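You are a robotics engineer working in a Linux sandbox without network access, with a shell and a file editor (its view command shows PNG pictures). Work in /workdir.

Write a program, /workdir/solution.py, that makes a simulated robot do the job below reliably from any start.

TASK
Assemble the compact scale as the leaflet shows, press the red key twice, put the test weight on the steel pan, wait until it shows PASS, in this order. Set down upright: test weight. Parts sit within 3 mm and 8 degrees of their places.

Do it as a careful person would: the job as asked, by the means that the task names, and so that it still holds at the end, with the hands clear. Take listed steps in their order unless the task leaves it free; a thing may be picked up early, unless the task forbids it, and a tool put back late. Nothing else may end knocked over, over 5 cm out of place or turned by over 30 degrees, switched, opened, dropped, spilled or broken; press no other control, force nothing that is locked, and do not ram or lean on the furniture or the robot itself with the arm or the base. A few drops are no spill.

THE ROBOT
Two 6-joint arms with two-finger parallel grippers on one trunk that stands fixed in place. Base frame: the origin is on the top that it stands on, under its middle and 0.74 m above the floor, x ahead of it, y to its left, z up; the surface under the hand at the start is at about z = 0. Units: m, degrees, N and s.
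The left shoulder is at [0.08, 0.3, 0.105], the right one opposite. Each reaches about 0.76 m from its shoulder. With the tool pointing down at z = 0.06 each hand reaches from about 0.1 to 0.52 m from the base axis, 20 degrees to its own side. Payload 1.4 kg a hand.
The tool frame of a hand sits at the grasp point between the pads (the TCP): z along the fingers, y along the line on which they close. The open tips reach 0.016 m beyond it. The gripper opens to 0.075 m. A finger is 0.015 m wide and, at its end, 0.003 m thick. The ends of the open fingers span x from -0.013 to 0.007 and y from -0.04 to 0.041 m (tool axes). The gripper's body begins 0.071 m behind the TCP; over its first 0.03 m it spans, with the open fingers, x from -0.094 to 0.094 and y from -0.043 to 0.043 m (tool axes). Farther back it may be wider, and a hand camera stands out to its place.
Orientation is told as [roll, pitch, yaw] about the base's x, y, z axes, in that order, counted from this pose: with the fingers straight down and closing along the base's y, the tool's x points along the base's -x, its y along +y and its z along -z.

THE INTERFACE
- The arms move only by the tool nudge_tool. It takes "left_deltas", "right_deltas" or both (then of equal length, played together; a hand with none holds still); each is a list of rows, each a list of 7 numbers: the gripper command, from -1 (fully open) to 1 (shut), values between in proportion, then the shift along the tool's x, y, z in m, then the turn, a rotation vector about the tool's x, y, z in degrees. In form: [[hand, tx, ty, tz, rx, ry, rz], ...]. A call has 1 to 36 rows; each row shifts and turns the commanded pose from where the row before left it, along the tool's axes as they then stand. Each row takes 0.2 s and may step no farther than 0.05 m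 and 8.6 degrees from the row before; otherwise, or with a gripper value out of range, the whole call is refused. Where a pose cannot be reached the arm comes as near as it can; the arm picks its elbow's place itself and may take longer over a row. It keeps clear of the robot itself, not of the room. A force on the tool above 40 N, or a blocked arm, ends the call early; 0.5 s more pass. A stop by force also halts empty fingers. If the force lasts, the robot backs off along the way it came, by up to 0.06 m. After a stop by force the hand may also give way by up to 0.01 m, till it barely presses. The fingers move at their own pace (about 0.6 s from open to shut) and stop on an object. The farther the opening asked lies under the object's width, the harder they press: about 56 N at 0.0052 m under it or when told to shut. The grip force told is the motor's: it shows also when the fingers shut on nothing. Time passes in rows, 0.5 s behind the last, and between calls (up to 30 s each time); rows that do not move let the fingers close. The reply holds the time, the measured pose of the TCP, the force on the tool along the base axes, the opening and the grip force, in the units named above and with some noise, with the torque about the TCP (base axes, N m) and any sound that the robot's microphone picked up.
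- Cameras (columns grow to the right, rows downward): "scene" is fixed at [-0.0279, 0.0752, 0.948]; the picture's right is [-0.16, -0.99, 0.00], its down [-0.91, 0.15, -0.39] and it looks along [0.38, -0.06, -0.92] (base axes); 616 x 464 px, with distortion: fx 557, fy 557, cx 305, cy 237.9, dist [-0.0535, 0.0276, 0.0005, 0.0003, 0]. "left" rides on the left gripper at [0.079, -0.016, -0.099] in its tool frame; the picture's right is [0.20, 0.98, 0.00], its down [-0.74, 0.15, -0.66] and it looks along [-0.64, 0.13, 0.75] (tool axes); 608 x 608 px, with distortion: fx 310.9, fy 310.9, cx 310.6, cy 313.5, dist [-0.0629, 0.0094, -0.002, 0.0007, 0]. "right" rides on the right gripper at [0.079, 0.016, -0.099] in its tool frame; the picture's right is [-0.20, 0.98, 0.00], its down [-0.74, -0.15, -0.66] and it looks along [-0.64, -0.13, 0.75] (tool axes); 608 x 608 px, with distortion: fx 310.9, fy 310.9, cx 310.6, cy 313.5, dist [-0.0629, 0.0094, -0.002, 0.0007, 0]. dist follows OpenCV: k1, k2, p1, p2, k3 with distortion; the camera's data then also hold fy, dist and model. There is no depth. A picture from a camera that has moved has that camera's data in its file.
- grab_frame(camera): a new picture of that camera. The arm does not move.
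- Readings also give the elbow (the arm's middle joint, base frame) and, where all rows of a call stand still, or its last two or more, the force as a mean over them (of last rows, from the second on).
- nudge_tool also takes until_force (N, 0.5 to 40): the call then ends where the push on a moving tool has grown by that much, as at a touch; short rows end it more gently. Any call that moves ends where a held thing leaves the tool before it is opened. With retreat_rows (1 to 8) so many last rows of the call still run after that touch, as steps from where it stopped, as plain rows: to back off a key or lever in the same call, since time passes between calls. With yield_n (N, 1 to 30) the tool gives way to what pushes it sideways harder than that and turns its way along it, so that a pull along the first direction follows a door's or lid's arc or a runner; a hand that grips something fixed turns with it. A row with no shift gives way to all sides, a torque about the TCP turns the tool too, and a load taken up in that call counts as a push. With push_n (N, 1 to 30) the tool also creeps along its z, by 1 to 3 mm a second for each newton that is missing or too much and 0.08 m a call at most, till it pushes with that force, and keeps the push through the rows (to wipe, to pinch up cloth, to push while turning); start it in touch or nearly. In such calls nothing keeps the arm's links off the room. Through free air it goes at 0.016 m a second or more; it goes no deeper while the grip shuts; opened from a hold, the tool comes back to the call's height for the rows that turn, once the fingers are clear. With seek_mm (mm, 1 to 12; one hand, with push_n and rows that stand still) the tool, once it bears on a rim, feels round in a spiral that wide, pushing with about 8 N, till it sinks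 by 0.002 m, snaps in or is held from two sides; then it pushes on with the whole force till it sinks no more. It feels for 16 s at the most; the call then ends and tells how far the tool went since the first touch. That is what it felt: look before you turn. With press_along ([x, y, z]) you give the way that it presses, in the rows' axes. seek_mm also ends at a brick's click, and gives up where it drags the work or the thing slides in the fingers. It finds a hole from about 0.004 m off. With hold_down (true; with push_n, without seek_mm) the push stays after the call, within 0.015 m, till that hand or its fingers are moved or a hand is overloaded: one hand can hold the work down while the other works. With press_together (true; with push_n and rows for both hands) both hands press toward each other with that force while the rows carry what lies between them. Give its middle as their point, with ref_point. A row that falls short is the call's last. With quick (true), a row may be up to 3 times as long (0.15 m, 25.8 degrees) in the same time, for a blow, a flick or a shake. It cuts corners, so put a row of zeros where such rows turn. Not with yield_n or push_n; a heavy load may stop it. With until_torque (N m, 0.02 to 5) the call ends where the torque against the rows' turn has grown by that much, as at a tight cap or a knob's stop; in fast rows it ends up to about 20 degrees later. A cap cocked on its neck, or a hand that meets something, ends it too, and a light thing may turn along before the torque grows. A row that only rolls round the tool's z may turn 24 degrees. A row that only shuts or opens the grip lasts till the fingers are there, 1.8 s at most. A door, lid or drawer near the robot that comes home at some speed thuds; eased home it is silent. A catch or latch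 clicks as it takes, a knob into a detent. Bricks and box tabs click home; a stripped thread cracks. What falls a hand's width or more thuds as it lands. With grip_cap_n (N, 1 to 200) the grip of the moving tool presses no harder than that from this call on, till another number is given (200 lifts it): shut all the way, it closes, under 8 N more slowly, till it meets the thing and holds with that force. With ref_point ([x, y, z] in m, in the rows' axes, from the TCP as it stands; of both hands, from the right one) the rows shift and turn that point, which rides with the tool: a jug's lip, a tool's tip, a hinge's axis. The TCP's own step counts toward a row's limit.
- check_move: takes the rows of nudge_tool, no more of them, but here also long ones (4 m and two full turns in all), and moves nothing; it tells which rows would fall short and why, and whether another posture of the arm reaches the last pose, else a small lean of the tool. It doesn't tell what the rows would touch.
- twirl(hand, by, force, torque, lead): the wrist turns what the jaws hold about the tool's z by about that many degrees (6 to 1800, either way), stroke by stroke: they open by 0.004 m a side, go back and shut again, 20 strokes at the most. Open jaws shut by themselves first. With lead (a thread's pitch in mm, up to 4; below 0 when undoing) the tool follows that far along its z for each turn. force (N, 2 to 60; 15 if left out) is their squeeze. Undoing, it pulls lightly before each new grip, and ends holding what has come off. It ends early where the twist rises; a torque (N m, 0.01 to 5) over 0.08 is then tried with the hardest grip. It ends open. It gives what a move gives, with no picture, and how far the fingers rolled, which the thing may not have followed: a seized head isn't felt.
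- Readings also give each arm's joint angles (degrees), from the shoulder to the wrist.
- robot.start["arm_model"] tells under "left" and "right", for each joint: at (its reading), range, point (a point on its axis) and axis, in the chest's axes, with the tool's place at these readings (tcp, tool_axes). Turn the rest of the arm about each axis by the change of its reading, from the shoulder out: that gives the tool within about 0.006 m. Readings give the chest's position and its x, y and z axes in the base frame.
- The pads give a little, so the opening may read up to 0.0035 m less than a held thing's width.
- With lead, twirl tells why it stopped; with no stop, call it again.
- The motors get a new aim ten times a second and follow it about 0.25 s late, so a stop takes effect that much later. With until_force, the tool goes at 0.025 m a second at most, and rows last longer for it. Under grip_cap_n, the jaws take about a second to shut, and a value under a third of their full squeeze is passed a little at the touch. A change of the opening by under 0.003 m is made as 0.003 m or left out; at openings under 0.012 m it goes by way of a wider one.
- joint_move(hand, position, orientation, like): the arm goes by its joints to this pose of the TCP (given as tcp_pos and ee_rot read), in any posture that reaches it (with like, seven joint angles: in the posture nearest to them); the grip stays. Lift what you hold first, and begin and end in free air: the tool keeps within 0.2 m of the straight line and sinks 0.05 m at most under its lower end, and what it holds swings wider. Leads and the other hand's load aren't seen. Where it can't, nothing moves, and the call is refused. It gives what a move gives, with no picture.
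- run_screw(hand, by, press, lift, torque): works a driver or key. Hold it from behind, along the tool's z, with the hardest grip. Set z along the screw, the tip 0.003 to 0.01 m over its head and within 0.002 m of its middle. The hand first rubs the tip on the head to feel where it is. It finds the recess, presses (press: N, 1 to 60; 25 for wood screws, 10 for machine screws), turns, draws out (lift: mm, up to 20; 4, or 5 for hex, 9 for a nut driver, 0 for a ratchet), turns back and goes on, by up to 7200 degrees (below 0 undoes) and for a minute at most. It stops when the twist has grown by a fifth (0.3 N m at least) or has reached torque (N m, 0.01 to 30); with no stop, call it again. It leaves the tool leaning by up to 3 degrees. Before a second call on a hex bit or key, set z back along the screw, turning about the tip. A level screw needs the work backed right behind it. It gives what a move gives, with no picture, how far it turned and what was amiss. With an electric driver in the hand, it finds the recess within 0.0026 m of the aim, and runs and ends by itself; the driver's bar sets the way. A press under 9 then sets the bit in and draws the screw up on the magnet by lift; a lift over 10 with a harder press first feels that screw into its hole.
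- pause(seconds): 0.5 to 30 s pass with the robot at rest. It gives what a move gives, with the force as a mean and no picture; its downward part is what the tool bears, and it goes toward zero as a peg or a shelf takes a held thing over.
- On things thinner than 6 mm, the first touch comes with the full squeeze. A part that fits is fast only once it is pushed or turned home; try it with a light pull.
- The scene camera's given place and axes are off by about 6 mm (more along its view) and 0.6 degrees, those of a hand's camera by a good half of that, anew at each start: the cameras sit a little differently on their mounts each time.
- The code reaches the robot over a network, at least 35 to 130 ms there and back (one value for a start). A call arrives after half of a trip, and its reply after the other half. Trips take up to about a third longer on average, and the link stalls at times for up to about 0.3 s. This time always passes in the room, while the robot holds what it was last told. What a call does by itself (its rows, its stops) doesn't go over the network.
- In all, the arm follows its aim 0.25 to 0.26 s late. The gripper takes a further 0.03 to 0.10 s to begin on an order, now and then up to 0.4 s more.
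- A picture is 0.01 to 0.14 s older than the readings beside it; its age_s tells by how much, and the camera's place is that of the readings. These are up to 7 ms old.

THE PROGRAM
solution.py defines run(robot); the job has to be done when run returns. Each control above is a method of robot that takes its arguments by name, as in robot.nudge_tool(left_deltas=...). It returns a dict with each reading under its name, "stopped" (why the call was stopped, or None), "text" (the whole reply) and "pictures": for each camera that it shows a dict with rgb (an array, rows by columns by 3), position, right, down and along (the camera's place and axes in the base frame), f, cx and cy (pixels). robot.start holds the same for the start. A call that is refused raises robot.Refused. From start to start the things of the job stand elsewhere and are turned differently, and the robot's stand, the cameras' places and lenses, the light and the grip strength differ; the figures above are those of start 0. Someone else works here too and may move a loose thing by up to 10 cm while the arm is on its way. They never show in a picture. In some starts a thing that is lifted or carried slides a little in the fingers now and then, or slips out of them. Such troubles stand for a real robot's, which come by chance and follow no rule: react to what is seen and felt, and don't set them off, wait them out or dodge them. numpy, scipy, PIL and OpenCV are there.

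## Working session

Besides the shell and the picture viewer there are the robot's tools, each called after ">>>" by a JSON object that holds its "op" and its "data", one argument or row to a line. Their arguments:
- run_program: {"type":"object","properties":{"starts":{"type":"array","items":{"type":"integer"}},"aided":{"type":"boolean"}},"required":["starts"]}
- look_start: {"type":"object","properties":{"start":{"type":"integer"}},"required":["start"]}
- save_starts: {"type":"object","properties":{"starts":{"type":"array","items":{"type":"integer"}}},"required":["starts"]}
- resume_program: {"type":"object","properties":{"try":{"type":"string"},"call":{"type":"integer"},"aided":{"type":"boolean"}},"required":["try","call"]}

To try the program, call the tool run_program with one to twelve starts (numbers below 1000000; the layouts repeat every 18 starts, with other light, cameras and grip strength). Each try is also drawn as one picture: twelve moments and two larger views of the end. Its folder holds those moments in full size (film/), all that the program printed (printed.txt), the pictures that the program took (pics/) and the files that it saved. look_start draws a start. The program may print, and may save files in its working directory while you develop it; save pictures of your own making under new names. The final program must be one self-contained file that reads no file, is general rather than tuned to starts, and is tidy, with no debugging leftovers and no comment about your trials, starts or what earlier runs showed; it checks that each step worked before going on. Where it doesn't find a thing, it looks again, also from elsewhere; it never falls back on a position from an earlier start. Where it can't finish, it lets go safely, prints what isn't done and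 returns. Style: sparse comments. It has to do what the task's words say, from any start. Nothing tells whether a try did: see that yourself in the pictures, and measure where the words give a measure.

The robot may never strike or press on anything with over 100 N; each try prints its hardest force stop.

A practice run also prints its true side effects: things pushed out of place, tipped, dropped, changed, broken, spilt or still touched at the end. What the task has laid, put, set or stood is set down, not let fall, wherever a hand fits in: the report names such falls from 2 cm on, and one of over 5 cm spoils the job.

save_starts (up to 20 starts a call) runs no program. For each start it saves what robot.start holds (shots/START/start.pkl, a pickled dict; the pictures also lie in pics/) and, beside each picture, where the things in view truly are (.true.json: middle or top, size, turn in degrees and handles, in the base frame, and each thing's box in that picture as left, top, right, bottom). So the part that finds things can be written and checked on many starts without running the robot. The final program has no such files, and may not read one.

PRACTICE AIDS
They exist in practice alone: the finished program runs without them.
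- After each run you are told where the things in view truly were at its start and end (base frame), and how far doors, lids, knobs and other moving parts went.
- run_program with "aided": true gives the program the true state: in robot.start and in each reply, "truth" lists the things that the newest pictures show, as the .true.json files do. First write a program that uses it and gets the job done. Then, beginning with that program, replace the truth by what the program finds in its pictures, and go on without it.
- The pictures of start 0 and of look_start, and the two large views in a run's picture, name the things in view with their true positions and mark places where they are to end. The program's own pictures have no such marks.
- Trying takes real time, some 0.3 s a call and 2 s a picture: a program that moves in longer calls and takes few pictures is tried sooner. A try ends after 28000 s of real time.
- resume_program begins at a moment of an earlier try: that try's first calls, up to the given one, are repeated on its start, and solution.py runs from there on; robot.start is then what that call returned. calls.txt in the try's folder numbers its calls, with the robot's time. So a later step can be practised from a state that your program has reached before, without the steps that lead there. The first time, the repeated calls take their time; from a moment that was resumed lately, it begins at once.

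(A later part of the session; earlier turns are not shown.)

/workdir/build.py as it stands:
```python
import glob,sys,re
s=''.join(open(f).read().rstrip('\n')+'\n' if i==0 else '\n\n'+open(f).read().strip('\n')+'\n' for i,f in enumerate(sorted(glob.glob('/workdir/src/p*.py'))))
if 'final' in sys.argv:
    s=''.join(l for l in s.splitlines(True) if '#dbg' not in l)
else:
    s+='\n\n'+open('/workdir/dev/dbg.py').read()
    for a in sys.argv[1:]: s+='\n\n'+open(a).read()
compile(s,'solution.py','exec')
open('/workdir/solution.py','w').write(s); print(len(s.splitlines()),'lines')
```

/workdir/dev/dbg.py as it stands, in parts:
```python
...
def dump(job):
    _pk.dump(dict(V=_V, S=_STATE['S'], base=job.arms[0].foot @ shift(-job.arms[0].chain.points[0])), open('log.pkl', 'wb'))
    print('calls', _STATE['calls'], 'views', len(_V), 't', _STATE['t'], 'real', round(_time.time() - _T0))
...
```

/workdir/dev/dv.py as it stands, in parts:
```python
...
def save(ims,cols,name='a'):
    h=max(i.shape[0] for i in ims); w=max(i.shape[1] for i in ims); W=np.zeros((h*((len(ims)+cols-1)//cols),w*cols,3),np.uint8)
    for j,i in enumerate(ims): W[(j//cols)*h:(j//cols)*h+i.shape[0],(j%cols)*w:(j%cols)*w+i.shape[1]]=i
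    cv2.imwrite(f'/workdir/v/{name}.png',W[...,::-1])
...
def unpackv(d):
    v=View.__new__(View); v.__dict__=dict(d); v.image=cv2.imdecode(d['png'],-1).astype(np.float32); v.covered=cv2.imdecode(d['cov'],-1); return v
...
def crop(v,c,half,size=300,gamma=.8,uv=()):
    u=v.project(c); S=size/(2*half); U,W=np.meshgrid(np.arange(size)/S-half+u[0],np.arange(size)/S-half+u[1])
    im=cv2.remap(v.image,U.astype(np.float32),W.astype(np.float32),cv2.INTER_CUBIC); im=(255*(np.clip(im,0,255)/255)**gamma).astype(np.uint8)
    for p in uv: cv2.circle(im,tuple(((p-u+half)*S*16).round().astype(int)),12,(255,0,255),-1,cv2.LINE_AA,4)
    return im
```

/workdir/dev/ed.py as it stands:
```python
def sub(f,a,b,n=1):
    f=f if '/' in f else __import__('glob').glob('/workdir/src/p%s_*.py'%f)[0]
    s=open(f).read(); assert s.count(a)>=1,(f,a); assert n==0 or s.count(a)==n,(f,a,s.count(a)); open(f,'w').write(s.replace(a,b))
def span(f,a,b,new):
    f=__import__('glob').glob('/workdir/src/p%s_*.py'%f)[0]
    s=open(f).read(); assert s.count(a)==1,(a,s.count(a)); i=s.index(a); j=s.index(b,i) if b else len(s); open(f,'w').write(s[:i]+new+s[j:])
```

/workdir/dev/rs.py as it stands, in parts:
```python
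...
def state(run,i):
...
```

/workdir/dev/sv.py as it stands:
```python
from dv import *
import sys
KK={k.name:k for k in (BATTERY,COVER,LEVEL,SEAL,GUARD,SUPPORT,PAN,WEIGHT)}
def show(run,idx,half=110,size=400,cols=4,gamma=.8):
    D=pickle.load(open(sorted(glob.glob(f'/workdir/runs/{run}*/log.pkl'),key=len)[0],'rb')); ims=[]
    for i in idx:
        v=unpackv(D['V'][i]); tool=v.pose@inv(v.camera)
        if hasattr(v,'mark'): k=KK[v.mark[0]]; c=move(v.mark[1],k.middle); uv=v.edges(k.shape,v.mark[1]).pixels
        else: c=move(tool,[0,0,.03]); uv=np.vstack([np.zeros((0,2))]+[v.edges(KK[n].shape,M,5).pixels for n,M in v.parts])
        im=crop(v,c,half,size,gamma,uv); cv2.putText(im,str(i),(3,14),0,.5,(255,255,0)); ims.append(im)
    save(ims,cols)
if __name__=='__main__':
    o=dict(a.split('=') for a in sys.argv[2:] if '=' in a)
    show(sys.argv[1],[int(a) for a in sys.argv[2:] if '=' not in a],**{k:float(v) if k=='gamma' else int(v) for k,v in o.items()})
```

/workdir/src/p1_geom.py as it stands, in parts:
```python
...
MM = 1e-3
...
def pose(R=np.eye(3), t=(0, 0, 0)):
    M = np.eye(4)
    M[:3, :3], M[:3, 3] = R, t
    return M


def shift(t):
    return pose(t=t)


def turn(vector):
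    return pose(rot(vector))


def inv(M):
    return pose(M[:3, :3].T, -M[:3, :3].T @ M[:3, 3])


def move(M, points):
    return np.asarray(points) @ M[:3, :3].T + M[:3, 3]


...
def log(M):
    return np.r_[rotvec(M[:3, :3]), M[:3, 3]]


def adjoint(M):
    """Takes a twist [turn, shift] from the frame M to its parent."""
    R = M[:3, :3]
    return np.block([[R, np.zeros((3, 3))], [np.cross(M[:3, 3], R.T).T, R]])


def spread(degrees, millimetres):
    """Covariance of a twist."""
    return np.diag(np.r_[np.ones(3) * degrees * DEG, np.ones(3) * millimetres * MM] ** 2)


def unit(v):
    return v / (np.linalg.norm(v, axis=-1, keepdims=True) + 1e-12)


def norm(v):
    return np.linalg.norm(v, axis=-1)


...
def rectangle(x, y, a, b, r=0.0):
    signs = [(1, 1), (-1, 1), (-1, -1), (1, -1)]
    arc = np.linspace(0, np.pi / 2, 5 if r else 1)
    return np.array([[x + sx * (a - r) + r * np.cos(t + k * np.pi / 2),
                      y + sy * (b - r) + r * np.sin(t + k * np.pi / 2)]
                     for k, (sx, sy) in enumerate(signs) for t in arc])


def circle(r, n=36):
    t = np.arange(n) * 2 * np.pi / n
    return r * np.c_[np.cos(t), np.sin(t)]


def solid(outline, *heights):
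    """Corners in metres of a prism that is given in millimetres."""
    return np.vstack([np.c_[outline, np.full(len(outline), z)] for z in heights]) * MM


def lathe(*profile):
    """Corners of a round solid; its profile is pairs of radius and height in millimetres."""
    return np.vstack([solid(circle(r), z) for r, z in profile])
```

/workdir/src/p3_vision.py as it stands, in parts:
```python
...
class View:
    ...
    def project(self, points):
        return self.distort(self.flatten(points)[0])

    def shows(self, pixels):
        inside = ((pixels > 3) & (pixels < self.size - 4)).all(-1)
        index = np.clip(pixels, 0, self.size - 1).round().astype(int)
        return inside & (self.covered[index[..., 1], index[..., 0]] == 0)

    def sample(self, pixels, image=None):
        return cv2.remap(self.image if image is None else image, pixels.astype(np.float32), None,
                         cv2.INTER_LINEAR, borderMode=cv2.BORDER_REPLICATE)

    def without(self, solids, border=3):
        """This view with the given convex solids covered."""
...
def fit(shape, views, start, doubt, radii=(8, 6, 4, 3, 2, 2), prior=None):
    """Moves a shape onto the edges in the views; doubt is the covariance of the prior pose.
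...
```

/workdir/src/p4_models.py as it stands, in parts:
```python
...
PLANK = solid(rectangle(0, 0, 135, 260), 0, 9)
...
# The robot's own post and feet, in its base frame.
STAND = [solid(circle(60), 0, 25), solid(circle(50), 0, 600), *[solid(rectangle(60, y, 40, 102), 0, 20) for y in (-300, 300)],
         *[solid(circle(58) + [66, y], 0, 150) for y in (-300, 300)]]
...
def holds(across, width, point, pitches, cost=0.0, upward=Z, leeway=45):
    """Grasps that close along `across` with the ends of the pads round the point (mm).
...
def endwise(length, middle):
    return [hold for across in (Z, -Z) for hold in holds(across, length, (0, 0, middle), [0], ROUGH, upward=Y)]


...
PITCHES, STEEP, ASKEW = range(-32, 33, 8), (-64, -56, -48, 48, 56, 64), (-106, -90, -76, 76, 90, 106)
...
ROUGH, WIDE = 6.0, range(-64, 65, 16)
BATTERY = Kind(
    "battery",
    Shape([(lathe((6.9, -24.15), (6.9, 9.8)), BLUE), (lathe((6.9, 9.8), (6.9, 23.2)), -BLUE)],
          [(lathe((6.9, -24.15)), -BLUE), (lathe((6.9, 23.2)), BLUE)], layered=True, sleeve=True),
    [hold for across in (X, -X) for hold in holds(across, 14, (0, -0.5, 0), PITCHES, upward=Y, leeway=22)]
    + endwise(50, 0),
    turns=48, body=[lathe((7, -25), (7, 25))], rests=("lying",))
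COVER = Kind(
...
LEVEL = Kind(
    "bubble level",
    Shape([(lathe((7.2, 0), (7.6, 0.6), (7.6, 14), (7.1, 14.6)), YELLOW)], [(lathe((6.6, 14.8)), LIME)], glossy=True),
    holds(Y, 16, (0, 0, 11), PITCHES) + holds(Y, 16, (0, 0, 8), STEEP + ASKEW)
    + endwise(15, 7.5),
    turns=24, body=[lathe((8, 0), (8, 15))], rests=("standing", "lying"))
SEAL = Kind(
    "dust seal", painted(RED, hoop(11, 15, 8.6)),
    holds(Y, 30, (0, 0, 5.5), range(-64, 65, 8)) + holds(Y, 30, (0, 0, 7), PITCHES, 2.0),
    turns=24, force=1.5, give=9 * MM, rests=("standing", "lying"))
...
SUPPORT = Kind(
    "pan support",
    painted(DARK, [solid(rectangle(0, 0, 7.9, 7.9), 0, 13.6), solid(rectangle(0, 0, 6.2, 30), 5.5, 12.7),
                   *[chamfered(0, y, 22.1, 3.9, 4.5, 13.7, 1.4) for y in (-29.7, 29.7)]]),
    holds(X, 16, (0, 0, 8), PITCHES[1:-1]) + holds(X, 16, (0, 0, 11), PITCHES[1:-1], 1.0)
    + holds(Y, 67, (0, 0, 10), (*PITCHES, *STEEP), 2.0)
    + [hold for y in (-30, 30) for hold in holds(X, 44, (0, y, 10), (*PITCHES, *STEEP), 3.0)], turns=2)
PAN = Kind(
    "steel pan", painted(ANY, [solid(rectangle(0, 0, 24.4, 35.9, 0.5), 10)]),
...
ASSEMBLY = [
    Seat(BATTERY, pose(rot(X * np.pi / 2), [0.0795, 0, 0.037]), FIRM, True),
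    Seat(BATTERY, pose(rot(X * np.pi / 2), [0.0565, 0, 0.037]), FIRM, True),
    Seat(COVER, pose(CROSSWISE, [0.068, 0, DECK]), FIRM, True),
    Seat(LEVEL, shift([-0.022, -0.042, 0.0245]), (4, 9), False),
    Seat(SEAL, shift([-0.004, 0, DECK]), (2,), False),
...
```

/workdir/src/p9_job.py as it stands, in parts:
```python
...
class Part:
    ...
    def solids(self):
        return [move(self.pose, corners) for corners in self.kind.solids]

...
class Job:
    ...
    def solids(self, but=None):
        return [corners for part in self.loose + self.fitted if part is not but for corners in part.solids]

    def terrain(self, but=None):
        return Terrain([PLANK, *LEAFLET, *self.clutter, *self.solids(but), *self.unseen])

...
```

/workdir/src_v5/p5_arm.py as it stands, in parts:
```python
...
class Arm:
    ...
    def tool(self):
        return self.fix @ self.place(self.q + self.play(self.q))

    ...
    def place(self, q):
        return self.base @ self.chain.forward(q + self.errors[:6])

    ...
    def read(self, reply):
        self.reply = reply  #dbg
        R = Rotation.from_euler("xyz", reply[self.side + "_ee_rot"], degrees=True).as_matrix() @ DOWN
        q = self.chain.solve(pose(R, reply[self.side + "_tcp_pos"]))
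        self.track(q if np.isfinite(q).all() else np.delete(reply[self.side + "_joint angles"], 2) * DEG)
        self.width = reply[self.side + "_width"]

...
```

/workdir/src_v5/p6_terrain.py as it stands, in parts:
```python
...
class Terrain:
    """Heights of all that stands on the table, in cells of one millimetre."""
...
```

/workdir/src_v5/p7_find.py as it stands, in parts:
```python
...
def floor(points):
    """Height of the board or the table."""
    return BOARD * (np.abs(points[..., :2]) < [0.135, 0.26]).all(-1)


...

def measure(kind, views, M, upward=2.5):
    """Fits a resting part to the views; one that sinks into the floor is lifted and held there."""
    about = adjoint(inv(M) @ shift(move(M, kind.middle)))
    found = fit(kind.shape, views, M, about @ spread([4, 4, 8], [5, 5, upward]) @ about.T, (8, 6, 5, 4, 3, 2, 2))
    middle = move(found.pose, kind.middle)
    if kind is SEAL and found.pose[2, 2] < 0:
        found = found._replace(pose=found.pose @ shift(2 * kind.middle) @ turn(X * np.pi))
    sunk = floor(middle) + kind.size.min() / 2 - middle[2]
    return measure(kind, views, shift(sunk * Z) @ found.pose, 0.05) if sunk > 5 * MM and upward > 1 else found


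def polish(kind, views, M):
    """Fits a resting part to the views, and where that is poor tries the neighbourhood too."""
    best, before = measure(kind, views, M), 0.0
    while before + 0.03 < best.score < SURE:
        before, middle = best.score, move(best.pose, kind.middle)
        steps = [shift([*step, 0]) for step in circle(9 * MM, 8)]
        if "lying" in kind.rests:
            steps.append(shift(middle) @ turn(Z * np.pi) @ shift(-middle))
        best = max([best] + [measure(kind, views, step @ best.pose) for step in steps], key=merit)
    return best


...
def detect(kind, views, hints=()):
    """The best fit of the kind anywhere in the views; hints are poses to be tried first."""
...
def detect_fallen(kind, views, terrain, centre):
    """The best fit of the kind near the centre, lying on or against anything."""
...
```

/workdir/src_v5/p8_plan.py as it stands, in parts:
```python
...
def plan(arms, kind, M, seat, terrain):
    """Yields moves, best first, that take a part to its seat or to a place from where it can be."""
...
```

View /workdir/v/a.png

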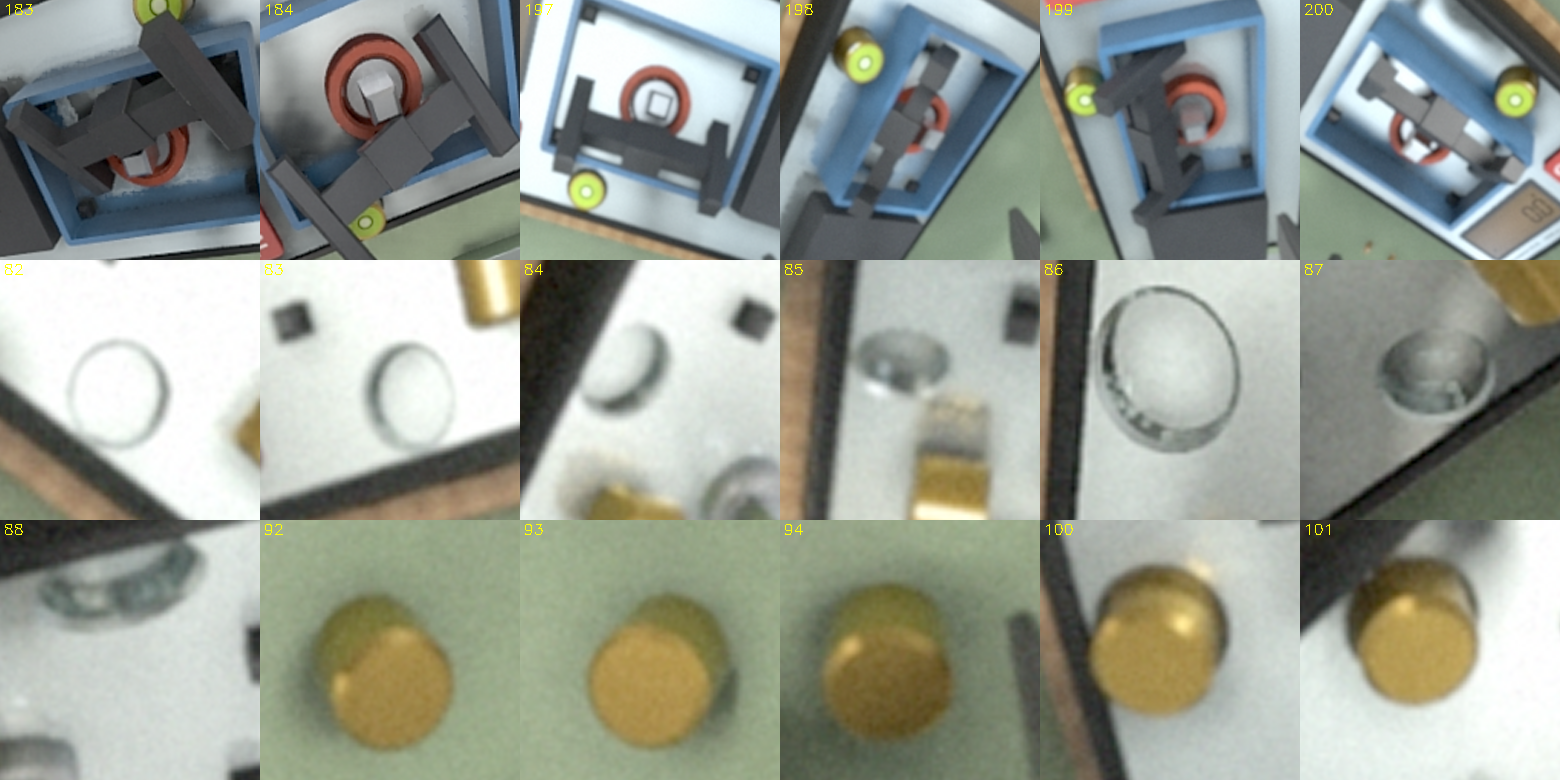

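```bash
cd /workdir/dev && cat > f1.py <<'E'
from sv import *
import collections
R=[]
for f in sorted(glob.glob('/workdir/runs/03[12]*/log.pkl')+glob.glob('/workdir/runs/029*/log.pkl')):
    D=pickle.load(open(f,'rb')); name=f.split('/')[-2]; seen=set(); out=[]
    for i,d in enumerate(D['V']):
        P=[M for n,M in d['parts'] if n=='bubble level']
        if not P or 'mark' in d: continue
        M=P[0]; v=None
        T=[t for t in (d['truth'] or []) if t['name']=='bubble level']
        if not T or norm(T[0]['centre']-D['S']-move(M,LEVEL.middle))>.003: continue
        v=unpackv(d)
        v=v.without([move(Mo,c) for n,Mo in d['parts'] if n!='bubble level' and norm((Mo-M)[:2,3])<.1 for c in KK[n].solids],1)
        sight=v.pose[:3,3]-move(M,LEVEL.middle); c=unit(sight)@M[:3,2]
        if norm(sight)>.3 or abs(c)<.25: continue
        px=v.project(move(M,lathe((4.3,15*(c>0)))))
        if not v.shows(px).all(): continue
        col=np.median(v.sample(px[None])[0],0)
        R.append((name,i,c,norm(sight),*col,T[0]['tilt']))
pickle.dump(R,open('/tmp/f1.pkl','wb'))
E
timeout 550 python3 f1.py; python3 - <<'E'
import pickle,numpy as np,collections
R=pickle.load(open('/tmp/f1.pkl','rb')); G=collections.defaultdict(list)
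for n,i,c,d,r,g,b,t in R: G[n,c>0,t>120].append(((g-r)/(g+r),(g-b)/(g+b)))
for k,v in sorted(G.items(),key=lambda kv:kv[0][1:]): v=np.array(v); print(k,len(v),np.percentile(v[:,0],[0,10,50,90,100]).round(2),np.percentile(v[:,1],[0,10,50,100]).round(2))
E
```

```text
('029_start1', np.False_, False) 7 [-0.17 -0.17 -0.15 -0.13 -0.1 ] [0.34 0.36 0.51 0.62]
('029_start23', np.False_, False) 1 [-0.12 -0.12 -0.12 -0.12 -0.12] [0.4 0.4 0.4 0.4]
('029_start6', np.False_, False) 3 [-0.1  -0.09 -0.09  0.05  0.09] [0.28 0.29 0.32 0.39]
('031_start6', np.False_, False) 3 [-0.1  -0.1  -0.09 -0.07 -0.07] [0.25 0.26 0.3  0.32]
('032_start37', np.False_, False) 6 [-0.21 -0.2  -0.17 -0.15 -0.15] [0.41 0.42 0.55 0.7 ]
('032_start40', np.False_, False) 1 [0.08 0.08 0.08 0.08 0.08] [0.44 0.44 0.44 0.44]
('032_start41', np.False_, False) 1 [0.11 0.11 0.11 0.11 0.11] [0.51 0.51 0.51 0.51]
('029_start1', np.True_, False) 22 [0.05 0.06 0.07 0.1  0.1 ] [0.25 0.43 0.53 0.65]
('029_start10', np.True_, False) 20 [0.02 0.08 0.09 0.1  0.1 ] [0.17 0.5  0.54 0.72]
('029_start21', np.True_, False) 25 [0.   0.01 0.06 0.08 0.1 ] [0.25 0.37 0.53 0.7 ]
('029_start23', np.True_, False) 20 [0.06 0.07 0.08 0.1  0.12] [0.45 0.5  0.55 0.67]
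('029_start4', np.True_, False) 21 [0.06 0.06 0.08 0.1  0.1 ] [0.38 0.53 0.59 0.74]
('029_start6', np.True_, False) 40 [0.   0.04 0.08 0.1  0.12] [0.13 0.3  0.47 0.68]
('029_start8', np.True_, False) 27 [0.06 0.07 0.08 0.1  0.11] [0.49 0.51 0.56 0.72]
('029_start9', np.True_, False) 22 [0.04 0.08 0.09 0.1  0.11] [0.26 0.37 0.55 0.7 ]
('031_start18', np.True_, False) 20 [0.03 0.06 0.08 0.09 0.11] [0.19 0.44 0.51 0.66]
('031_start20', np.True_, False) 18 [0.03 0.04 0.08 0.08 0.09] [0.29 0.37 0.55 0.69]
('031_start25', np.True_, False) 20 [0.04 0.06 0.09 0.12 0.12] [0.3  0.42 0.59 0.71]
('031_start29', np.True_, False) 22 [0.06 0.09 0.11 0.15 0.16] [0.33 0.39 0.56 0.68]
('031_start30', np.True_, False) 29 [0.05 0.07 0.08 0.09 0.09] [0.41 0.45 0.56 0.68]
('031_start31', np.True_, False) 27 [0.06 0.07 0.09 0.1  0.12] [0.41 0.44 0.54 0.73]
('031_start32', np.True_, False) 23 [0.   0.07 0.09 0.11 0.12] [0.02 0.4  0.5  0.71]
('031_start34', np.True_, False) 27 [-0.    0.06  0.07  0.09  0.1 ] [0.   0.45 0.5  0.7 ]
('031_start35', np.True_, False) 20 [0.03 0.06 0.09 0.11 0.12] [0.28 0.49 0.56 0.68]
('031_start6', np.True_, False) 30 [0.04 0.08 0.09 0.11 0.12] [0.2  0.41 0.54 0.7 ]
('032_start36', np.True_, False) 46 [0.04 0.07 0.09 0.11 0.11] [0.16 0.42 0.5  0.69]
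('032_start37', np.True_, False) 75 [-0.03  0.04  0.06  0.07  0.1 ] [0.07 0.47 0.56 0.72]
('032_start38', np.True_, False) 88 [-0.    0.07  0.11  0.12  0.12] [-0.01  0.41  0.52  0.68]
('032_start39', np.True_, False) 14 [0.   0.   0.06 0.07 0.08] [0.01 0.16 0.48 0.53]
('032_start40', np.True_, False) 30 [0.02 0.04 0.05 0.07 0.08] [0.23 0.52 0.61 0.74]
('032_start41', np.True_, False) 6 [-0.08  0.    0.1   0.12  0.12] [0.38 0.43 0.57 0.66]
('032_start41', np.True_, True) 5 [-0.13 -0.13 -0.12 -0.11 -0.11] [0.41 0.41 0.42 0.46]
```

```bash
cd /workdir/dev && python3 - <<'E'
from ed import *
span('7','def measure(kind','def polish(','''def upturned(views, M):
    """Whether the views show a level's brass foot where its lime top should be, or the reverse."""
    evidence = 0.0
    for view in views:
        facing = unit(view.pose[:3, 3] - M[:3, 3]) @ M[:3, 2]
        pixels = view.project(move(M, lathe((4.3, 15 * (facing > 0)))))
        if abs(facing) > 0.25 and view.shows(pixels).all():
            red, green, _ = np.median(view.sample(pixels[None])[0], 0)
            evidence += facing * ((green - red) / (green + red + 1) + 0.03)
    return evidence < 0


def measure(kind, views, M, upward=2.5):
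    """Fits a resting part to the views; one that sinks into the floor is lifted and held there."""
    def fitted(start):
        about = adjoint(inv(start) @ shift(move(start, kind.middle)))
        return fit(kind.shape, views, start, about @ spread([4, 4, 8], [5, 5, upward]) @ about.T, (8, 6, 5, 4, 3, 2, 2))

    found = fitted(M)
    if (kind is SEAL and found.pose[2, 2] < 0) or (kind is LEVEL and upturned(views, found.pose)):
        found = fitted(found.pose @ shift(2 * kind.middle) @ turn(X * np.pi))
    middle = move(found.pose, kind.middle)
    sunk = floor(middle) + kind.size.min() / 2 - middle[2]
    return measure(kind, views, shift(sunk * Z) @ found.pose, 0.05) if sunk > 5 * MM and upward > 1 else found


''')
sub('4','''STEEP + ASKEW)
    + endwise(15, 7.5),''','''STEEP + ASKEW)
    + holds(Y, 16, (0, 0, 5), STEEP, ROUGH, upward=-Z) + endwise(15, 7.5),''')
sub('4','''(*PITCHES, *STEEP), 3.0)], turns=2)''','''(*PITCHES, *STEEP), 3.0)]
    + [hold for x, y in rectangle(0, 0, 16, 29.7) for hold in holds(Y, 7.8, (x, y, 9), WIDE, ROUGH)], turns=2)''')
sub('4','''STAND = [solid(circle(60), 0, 25), solid(circle(50), 0, 600), ''','''STAND = [solid(circle(52), 0, 600), ''')
E
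cd .. && python3 build.py && cd dev && cat rs.py | head -40; cat load.py
```

```text
1841 lines
from sv import *
def note(*a): pass
class Fake:
    Refused=Exception
    def __init__(s): s.start=pickle.load(open('/workdir/shots/5/start.pkl','rb'))
    def check_move(s,**k): return dict(text='')
def state(run,i):
    D=pickle.load(open(glob.glob(f'/workdir/runs/{run}/log.pkl')[0],'rb')); v=unpackv(D['V'][i])
    job=Job.__new__(Job); R=Fake(); job.robot=R; job.arms=[Arm(R,s,D['base']) for s in SIDES]
    job.stand=[move(D['base'],c) for c in STAND]; job.clutter=[BODY,*FITTINGS,*PEGS,*job.stand]; job.unseen=[]; job.handled={}; job.fitted=[]
    job.loose=[Part(KK[n],M) for n,M in v.parts]
    for a in job.arms:
        for w in D['V'][:i+1]:
            if w['side']==a.side and w.get('known'): a.sightings.append((w['joints'],w['pose'],spread(.1,.5)))
        a.calibrate()
    arm=job.arms[SIDES.index(v.side)]; arm.q=v.joints-arm.play(v.joints); arm.aim=arm.q.copy(); arm.width=arm.opening=v.width
    arm.fix=v.pose@inv(v.camera)@inv(arm.tool)
    part=None
    if hasattr(v,'mark'):
        part=min([p for p in job.loose if p.kind.name==v.mark[0]],key=lambda p:norm(p.pose[:3,3]-v.mark[1][:3,3])); part.pose=v.mark[1]
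        part.arm=arm; part.grasp=part.taken=inv(part.pose)@arm.tool; part.width=v.width+.001
    return job,arm,part,v
if __name__=='__main__':
    job,arm,part,v=state('023_start5',51)
    T=job.terrain(part); goal=ASSEMBLY[3].pose
    print(arm.q/DEG, arm.chain.low/DEG, arm.chain.high/DEG, arm.tool.round(3))
    print(T.gaps(arm.tool[None],part.bulk()))
    for inw in (0,.06):
        for h in (0,.025,.05,.08):
            q=raised(arm,arm.tool,h,inw); print(inw,h,q is not None and (q/DEG).round(),q is not None and T.gaps((arm.fix@arm.place(q))[None],part.bulk()).round(3))
import glob,numpy as np
np.set_printoptions(suppress=True,linewidth=200)
for _f in sorted(glob.glob('/workdir/src/p*.py')):
    exec(compile(open(_f).read(),_f,'exec'))
```

```bash
cd /workdir/dev && cat > f2.py <<'E'
from rs import *
def plans(job,part,seat,n=3):
    t=time.time(); T=job.terrain(part)
    for s in itertools.islice(plan(job.arms,part.kind,part.pose,seat.pose,T),n):
        print('  ',s.arm.side,round(s.cost,1),s.staged,s.width,s.spare,s.tool[:3,2].round(2),(s.place[:3,3]/MM).round(),s.place[:3,2].round(2))
    print('  time',time.time()-t)
job,arm,part,v=state('032_start38',203); part=[p for p in job.loose if p.kind is SUPPORT][0]; print(part.pose.round(3)); plans(job,part,ASSEMBLY[6])
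job,arm,part,v=state('032_start38',184); part=[p for p in job.loose if p.kind is SUPPORT][0]; print(part.pose.round(3)); plans(job,part,ASSEMBLY[6])
D=pickle.load(open('/workdir/runs/032_start41/log.pkl','rb'))
for idx,i in (([82,83,84,85],86),([86,87],86),([92,93],93),([100,101],100)):
    job,arm,part,v=state('032_start41',i); part=[p for p in job.loose if p.kind is LEVEL][0]
    r=polish(LEVEL,[unpackv(D['V'][k]) for k in idx],part.pose); print(idx,r.score,r.count,part.pose[:3,2].round(2),r.pose[:3,2].round(2)); part.pose=r.pose
    plans(job,part,ASSEMBLY[3],2)
job,arm,part,v=state('032_start39',24)
D=pickle.load(open('/workdir/runs/032_start39/log.pkl','rb'))
for rng in (range(25,35),list(range(25,35))+list(range(43,53))):
    V=[unpackv(D['V'][k]) for k in rng]
    r=detect(BATTERY,[w.without(job.clutter+job.solids(part),1) for w in V]); print(r.score,r.count,r.pose.round(3))
part.pose=r.pose; part.arm=None; plans(job,part,ASSEMBLY[0])
E
timeout 550 python3 f2.py
```

```text
Traceback (most recent call last):
  File "/workdir/dev/f2.py", line 7, in <module>
    job,arm,part,v=state('032_start38',203); part=[p for p in job.loose if p.kind is SUPPORT][0]; print(part.pose.round(3)); plans(job,part,ASSEMBLY[6])
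                                                  ~~~~~~~~~~~~~~~~~~~~~~~~~~~~~~~~~~~~~~~~~~~^^^
IndexError: list index out of range
```

```bash
cd /workdir/dev && grep -n "inspect pan support\|found pan support" ../runs/032_start38/log.txt | tail -18 | cut -c1-140; sed -i "s/'032_start38',203/'032_start38',205/" f2.py
```

```text
15:c63 v19 found pan support 0.90 err[-0.1 -0.2 0.8] tilt 0
94:c185 v53 found pan support 0.90 err[0.1 -0.5 0.2] tilt 0
243:c500 v135 found pan support 0.89 err[0.0 -0.5 0.4] tilt 0
283:c596 v161 inspect pan support 0.88 366 [-0.4 0.1 -0.0] err[-0.4 -0.4 0.3] tilt 0
299:c671 v182 found pan support 0.59 err[0.5 0.4 0.9] tilt 26
301:c677 v184 inspect pan support 0.51 202 [-0.0 0.2 0.5] err[0.4 0.6 1.4] tilt 26
316:c747 v204 found pan support 0.62 err[-0.2 -0.5 0.1] tilt 47
323:c803 v222 found pan support 0.64 err[-0.2 -0.5 0.2] tilt 47
330:c861 v240 found pan support 0.64 err[-0.2 -0.5 0.3] tilt 47
337:c921 v258 found pan support 0.63 err[-0.2 -0.5 -0.0] tilt 47
344:c979 v276 found pan support 0.65 err[-0.2 -0.5 -0.0] tilt 47
351:c1037 v294 found pan support 0.62 err[-0.2 -0.5 0.1] tilt 47
358:c1095 v312 found pan support 0.64 err[-0.2 -0.5 0.2] tilt 47
365:c1151 v330 found pan support 0.64 err[-0.2 -0.5 0.1] tilt 47
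372:c1211 v348 found pan support 0.62 err[-0.2 -0.5 0.1] tilt 47
```

```bash
cd /workdir/dev && python3 - <<'E'
s=open('f2.py').read()
s=s.replace("""job,arm,part,v=state('032_start38',205); part=[p for p in job.loose if p.kind is SUPPORT][0]; print""","""job,arm,part,v=state('032_start38',184); part=[p for p in job.loose if p.kind is SUPPORT][0]
D=pickle.load(open('/workdir/runs/032_start38/log.pkl','rb'))
part.pose=detect_fallen(SUPPORT,[unpackv(D['V'][k]) for k in range(197,201)],Terrain([PLANK,*job.clutter,*job.solids(part)]),np.array([-.005,-.015,.03])).pose; print""")
open('f2.py','w').write(s)
E
timeout 550 python3 f2.py
```

```text
[[-0.012 -1.    -0.015 -0.004]
 [ 0.679 -0.019  0.734 -0.023]
 [-0.734 -0.002  0.679  0.042]
 [ 0.     0.     0.     1.   ]]
   left 10.9 True 0.0078 0.014 [ 0.01 -0.52 -0.86] [  8. 150.  30.] [ 0.24  0.14 -0.96]
   left 10.9 True 0.0078 0.014 [ 0.01 -0.52 -0.86] [  4. 132.  30.] [ 0.14  0.24 -0.96]
   left 10.9 True 0.0078 0.014 [ 0.01 -0.52 -0.86] [ 70. 154.  30.] [-0.   -0.28 -0.96]
  time 8.579733610153198
[[-0.318 -0.94   0.122 -0.006]
 [ 0.875 -0.241  0.42  -0.019]
 [-0.366  0.24   0.899  0.044]
 [ 0.     0.     0.     1.   ]]
   right 11.0 True 0.0078 0.014 [-0.27  0.11 -0.96] [ -57. -163.   28.] [ 0.46 -0.26 -0.85]
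   right 11.0 True 0.0078 0.014 [-0.27  0.11 -0.96] [  64. -217.   28.] [-0.   -0.53 -0.85]
   right 11.0 True 0.0078 0.014 [-0.27  0.11 -0.96] [  64. -201.   28.] [ 0.26 -0.46 -0.85]
  time 8.930257558822632
[82, 83, 84, 85] 0.9016393442622951 110 [0.02 1.   0.07] [0.02 1.   0.08]
   left 6.8 True 0.016 0.014 [-0.01 -0.61 -0.79] [  7. 103.  30.] [ 0.38  0.22 -0.9 ]
   left 6.8 True 0.016 0.014 [-0.01 -0.61 -0.79] [ 11. 107.  30.] [-0.22 -0.38 -0.9 ]
  time 8.844143390655518
[86, 87] 0.728 91 [0.02 1.   0.07] [ 0.06  1.   -0.05]
   left 7.3 True 0.016 0.014 [-0.05 -0.7  -0.71] [  7. 103.  30.] [ 0.38  0.22 -0.9 ]
   left 7.3 True 0.016 0.014 [-0.05 -0.7  -0.71] [ 11. 107.  30.] [-0.22 -0.38 -0.9 ]
  time 8.85547137260437
[92, 93] 0.8292682926829268 68 [-0.  0.  1.] [ 0.03  0.01 -1.  ]
   left 23.5 True 0.016 0.014 [ 0.66 -0.37 -0.66] [ 58. 181.  26.] [-0.   -0.67 -0.74]
   left 23.6 True 0.016 0.014 [ 0.76  0.   -0.65] [ 58. 181.  26.] [-0.   -0.67 -0.74]
  time 8.748692989349365
[100, 101] 0.6265060240963856 52 [0. 0. 1.] [-0.05  0.01 -1.  ]
  time 8.847298383712769
0.4107142857142857 23 [[-0.008 -1.     0.018 -0.297]
 [ 0.008  0.018  1.     0.031]
 [-1.     0.009  0.008  0.007]
 [ 0.     0.     0.     1.   ]]
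0.7307692307692307 57 [[ 0.002  1.     0.008 -0.297]
 [-0.016  0.008 -1.     0.017]
 [-1.     0.002  0.016  0.008]
 [ 0.     0.     0.     1.   ]]
  time 5.1463518142700195
```

```bash
cd /workdir/dev && cat > f3.py <<'E'
from rs import *
D=pickle.load(open('/workdir/runs/032_start41/log.pkl','rb')); ims=[]
job,arm,part,v=state('032_start41',87); part=[p for p in job.loose if p.kind is LEVEL][0]; M=part.pose; print(M.round(3))
for i in range(82,90):
    v=unpackv(D['V'][i]); facing=unit(v.pose[:3,3]-M[:3,3])@M[:3,2]; px=v.project(move(M,lathe((4.3,15*(facing>0)))))
    print(i,round(facing,2),np.median(v.sample(px[None])[0],0),v.shows(px).mean())
    ims.append(crop(v,part.middle,40,300,.7,px))
save(ims,4)
E
python3 f3.py
```

```text
[[ 0.    -1.     0.015  0.005]
 [ 0.073  0.015  0.997 -0.036]
 [-0.997  0.001  0.073  0.037]
 [ 0.     0.     0.     1.   ]]
82 0.02 [193.57422 189.77295 168.07031] 1.0
83 -0.01 [131.85547  115.648926  74.10547 ] 1.0
84 -0.56 [99.83789  85.666016 34.78711 ] 1.0
85 -0.04 [135.67188 122.7334   86.26611] 1.0
86 0.22 [109.31152  115.15527  102.021484] 1.0
87 0.59 [ 87.24902  104.546875  47.26953 ] 1.0
88 -0.88 [86.78467  74.149414 26.839844] 1.0
89 -0.93 [89.28906  76.274414 26.625   ] 0.9166666666666666
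```

View /workdir/v/a.png

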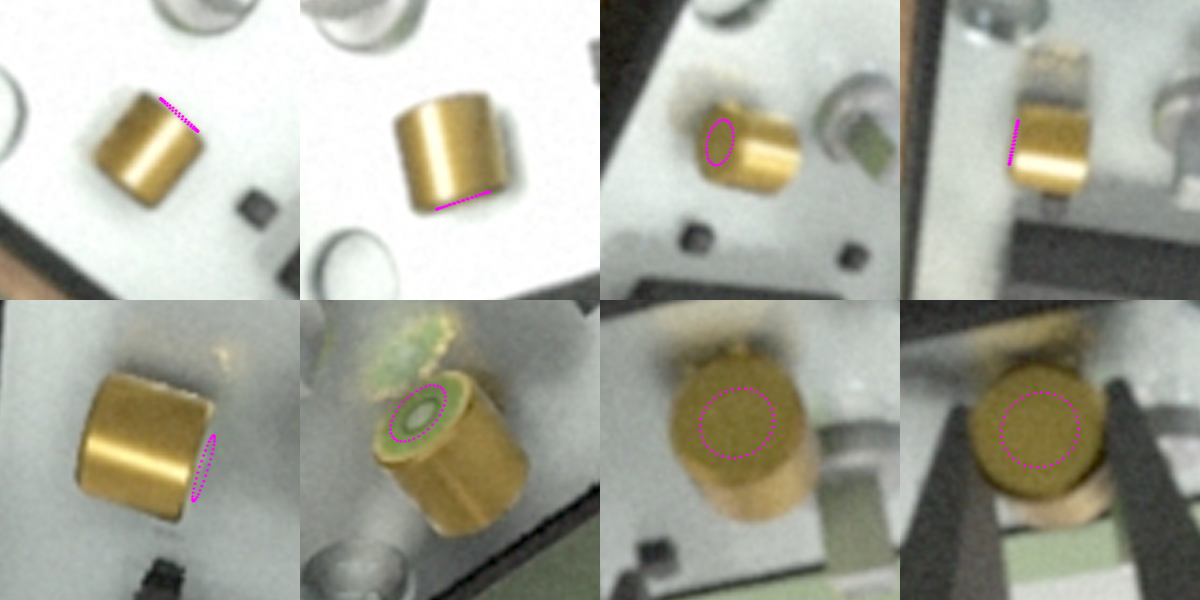

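```bash
cd /workdir/dev && python3 - <<'E'
from ed import *
sub('4','holds(Y, 16, (0, 0, 5), STEEP, ROUGH, upward=-Z)','holds(Y, 16, (0, 0, 3), (-40, 40, *STEEP), ROUGH, upward=-Z)')
sub('4','''leeway=22)]
    + endwise(50, 0),''','''leeway=22)]
    + [hold for across, z in itertools.product((X, -X), (-16, 16))
       for hold in holds(across, 14, (0, -0.5, z), (-56, -36, 0, 36, 56), ROUGH, upward=Y)] + endwise(50, 0),''')
s=open('f2.py').read()
i=s.index("job,arm,part,v=state('032_start38',184)"); j=s.index("D=pickle.load(open('/workdir/runs/032_start41")
open('f2.py','w').write((s[:i]+s[j:]).replace("([82,83,84,85],86),([86,87],86),",""))
E
timeout 550 python3 f2.py
```

```text
[92, 93] 0.8292682926829268 68 [-0.  0.  1.] [ 0.03  0.01 -1.  ]
   left 22.9 True 0.016 0.014 [ 0.76  0.   -0.65] [ 58. 183.  26.] [-0.   -0.67 -0.74]
   left 23.5 True 0.016 0.014 [ 0.66 -0.37 -0.66] [ 58. 183.  26.] [-0.   -0.67 -0.74]
  time 9.137080430984497
[100, 101] 0.6265060240963856 52 [0. 0. 1.] [-0.05  0.01 -1.  ]
  time 8.24046516418457
0.4107142857142857 23 [[-0.008 -1.     0.018 -0.297]
 [ 0.008  0.018  1.     0.031]
 [-1.     0.009  0.008  0.007]
 [ 0.     0.     0.     1.   ]]
0.7307692307692307 57 [[ 0.002  1.     0.008 -0.297]
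 [-0.016  0.008 -1.     0.017]
 [-1.     0.002  0.016  0.008]
 [ 0.     0.     0.     1.   ]]
  time 6.355984449386597
```

```bash
cd /workdir && python3 build.py
```

```text
1842 lines
```

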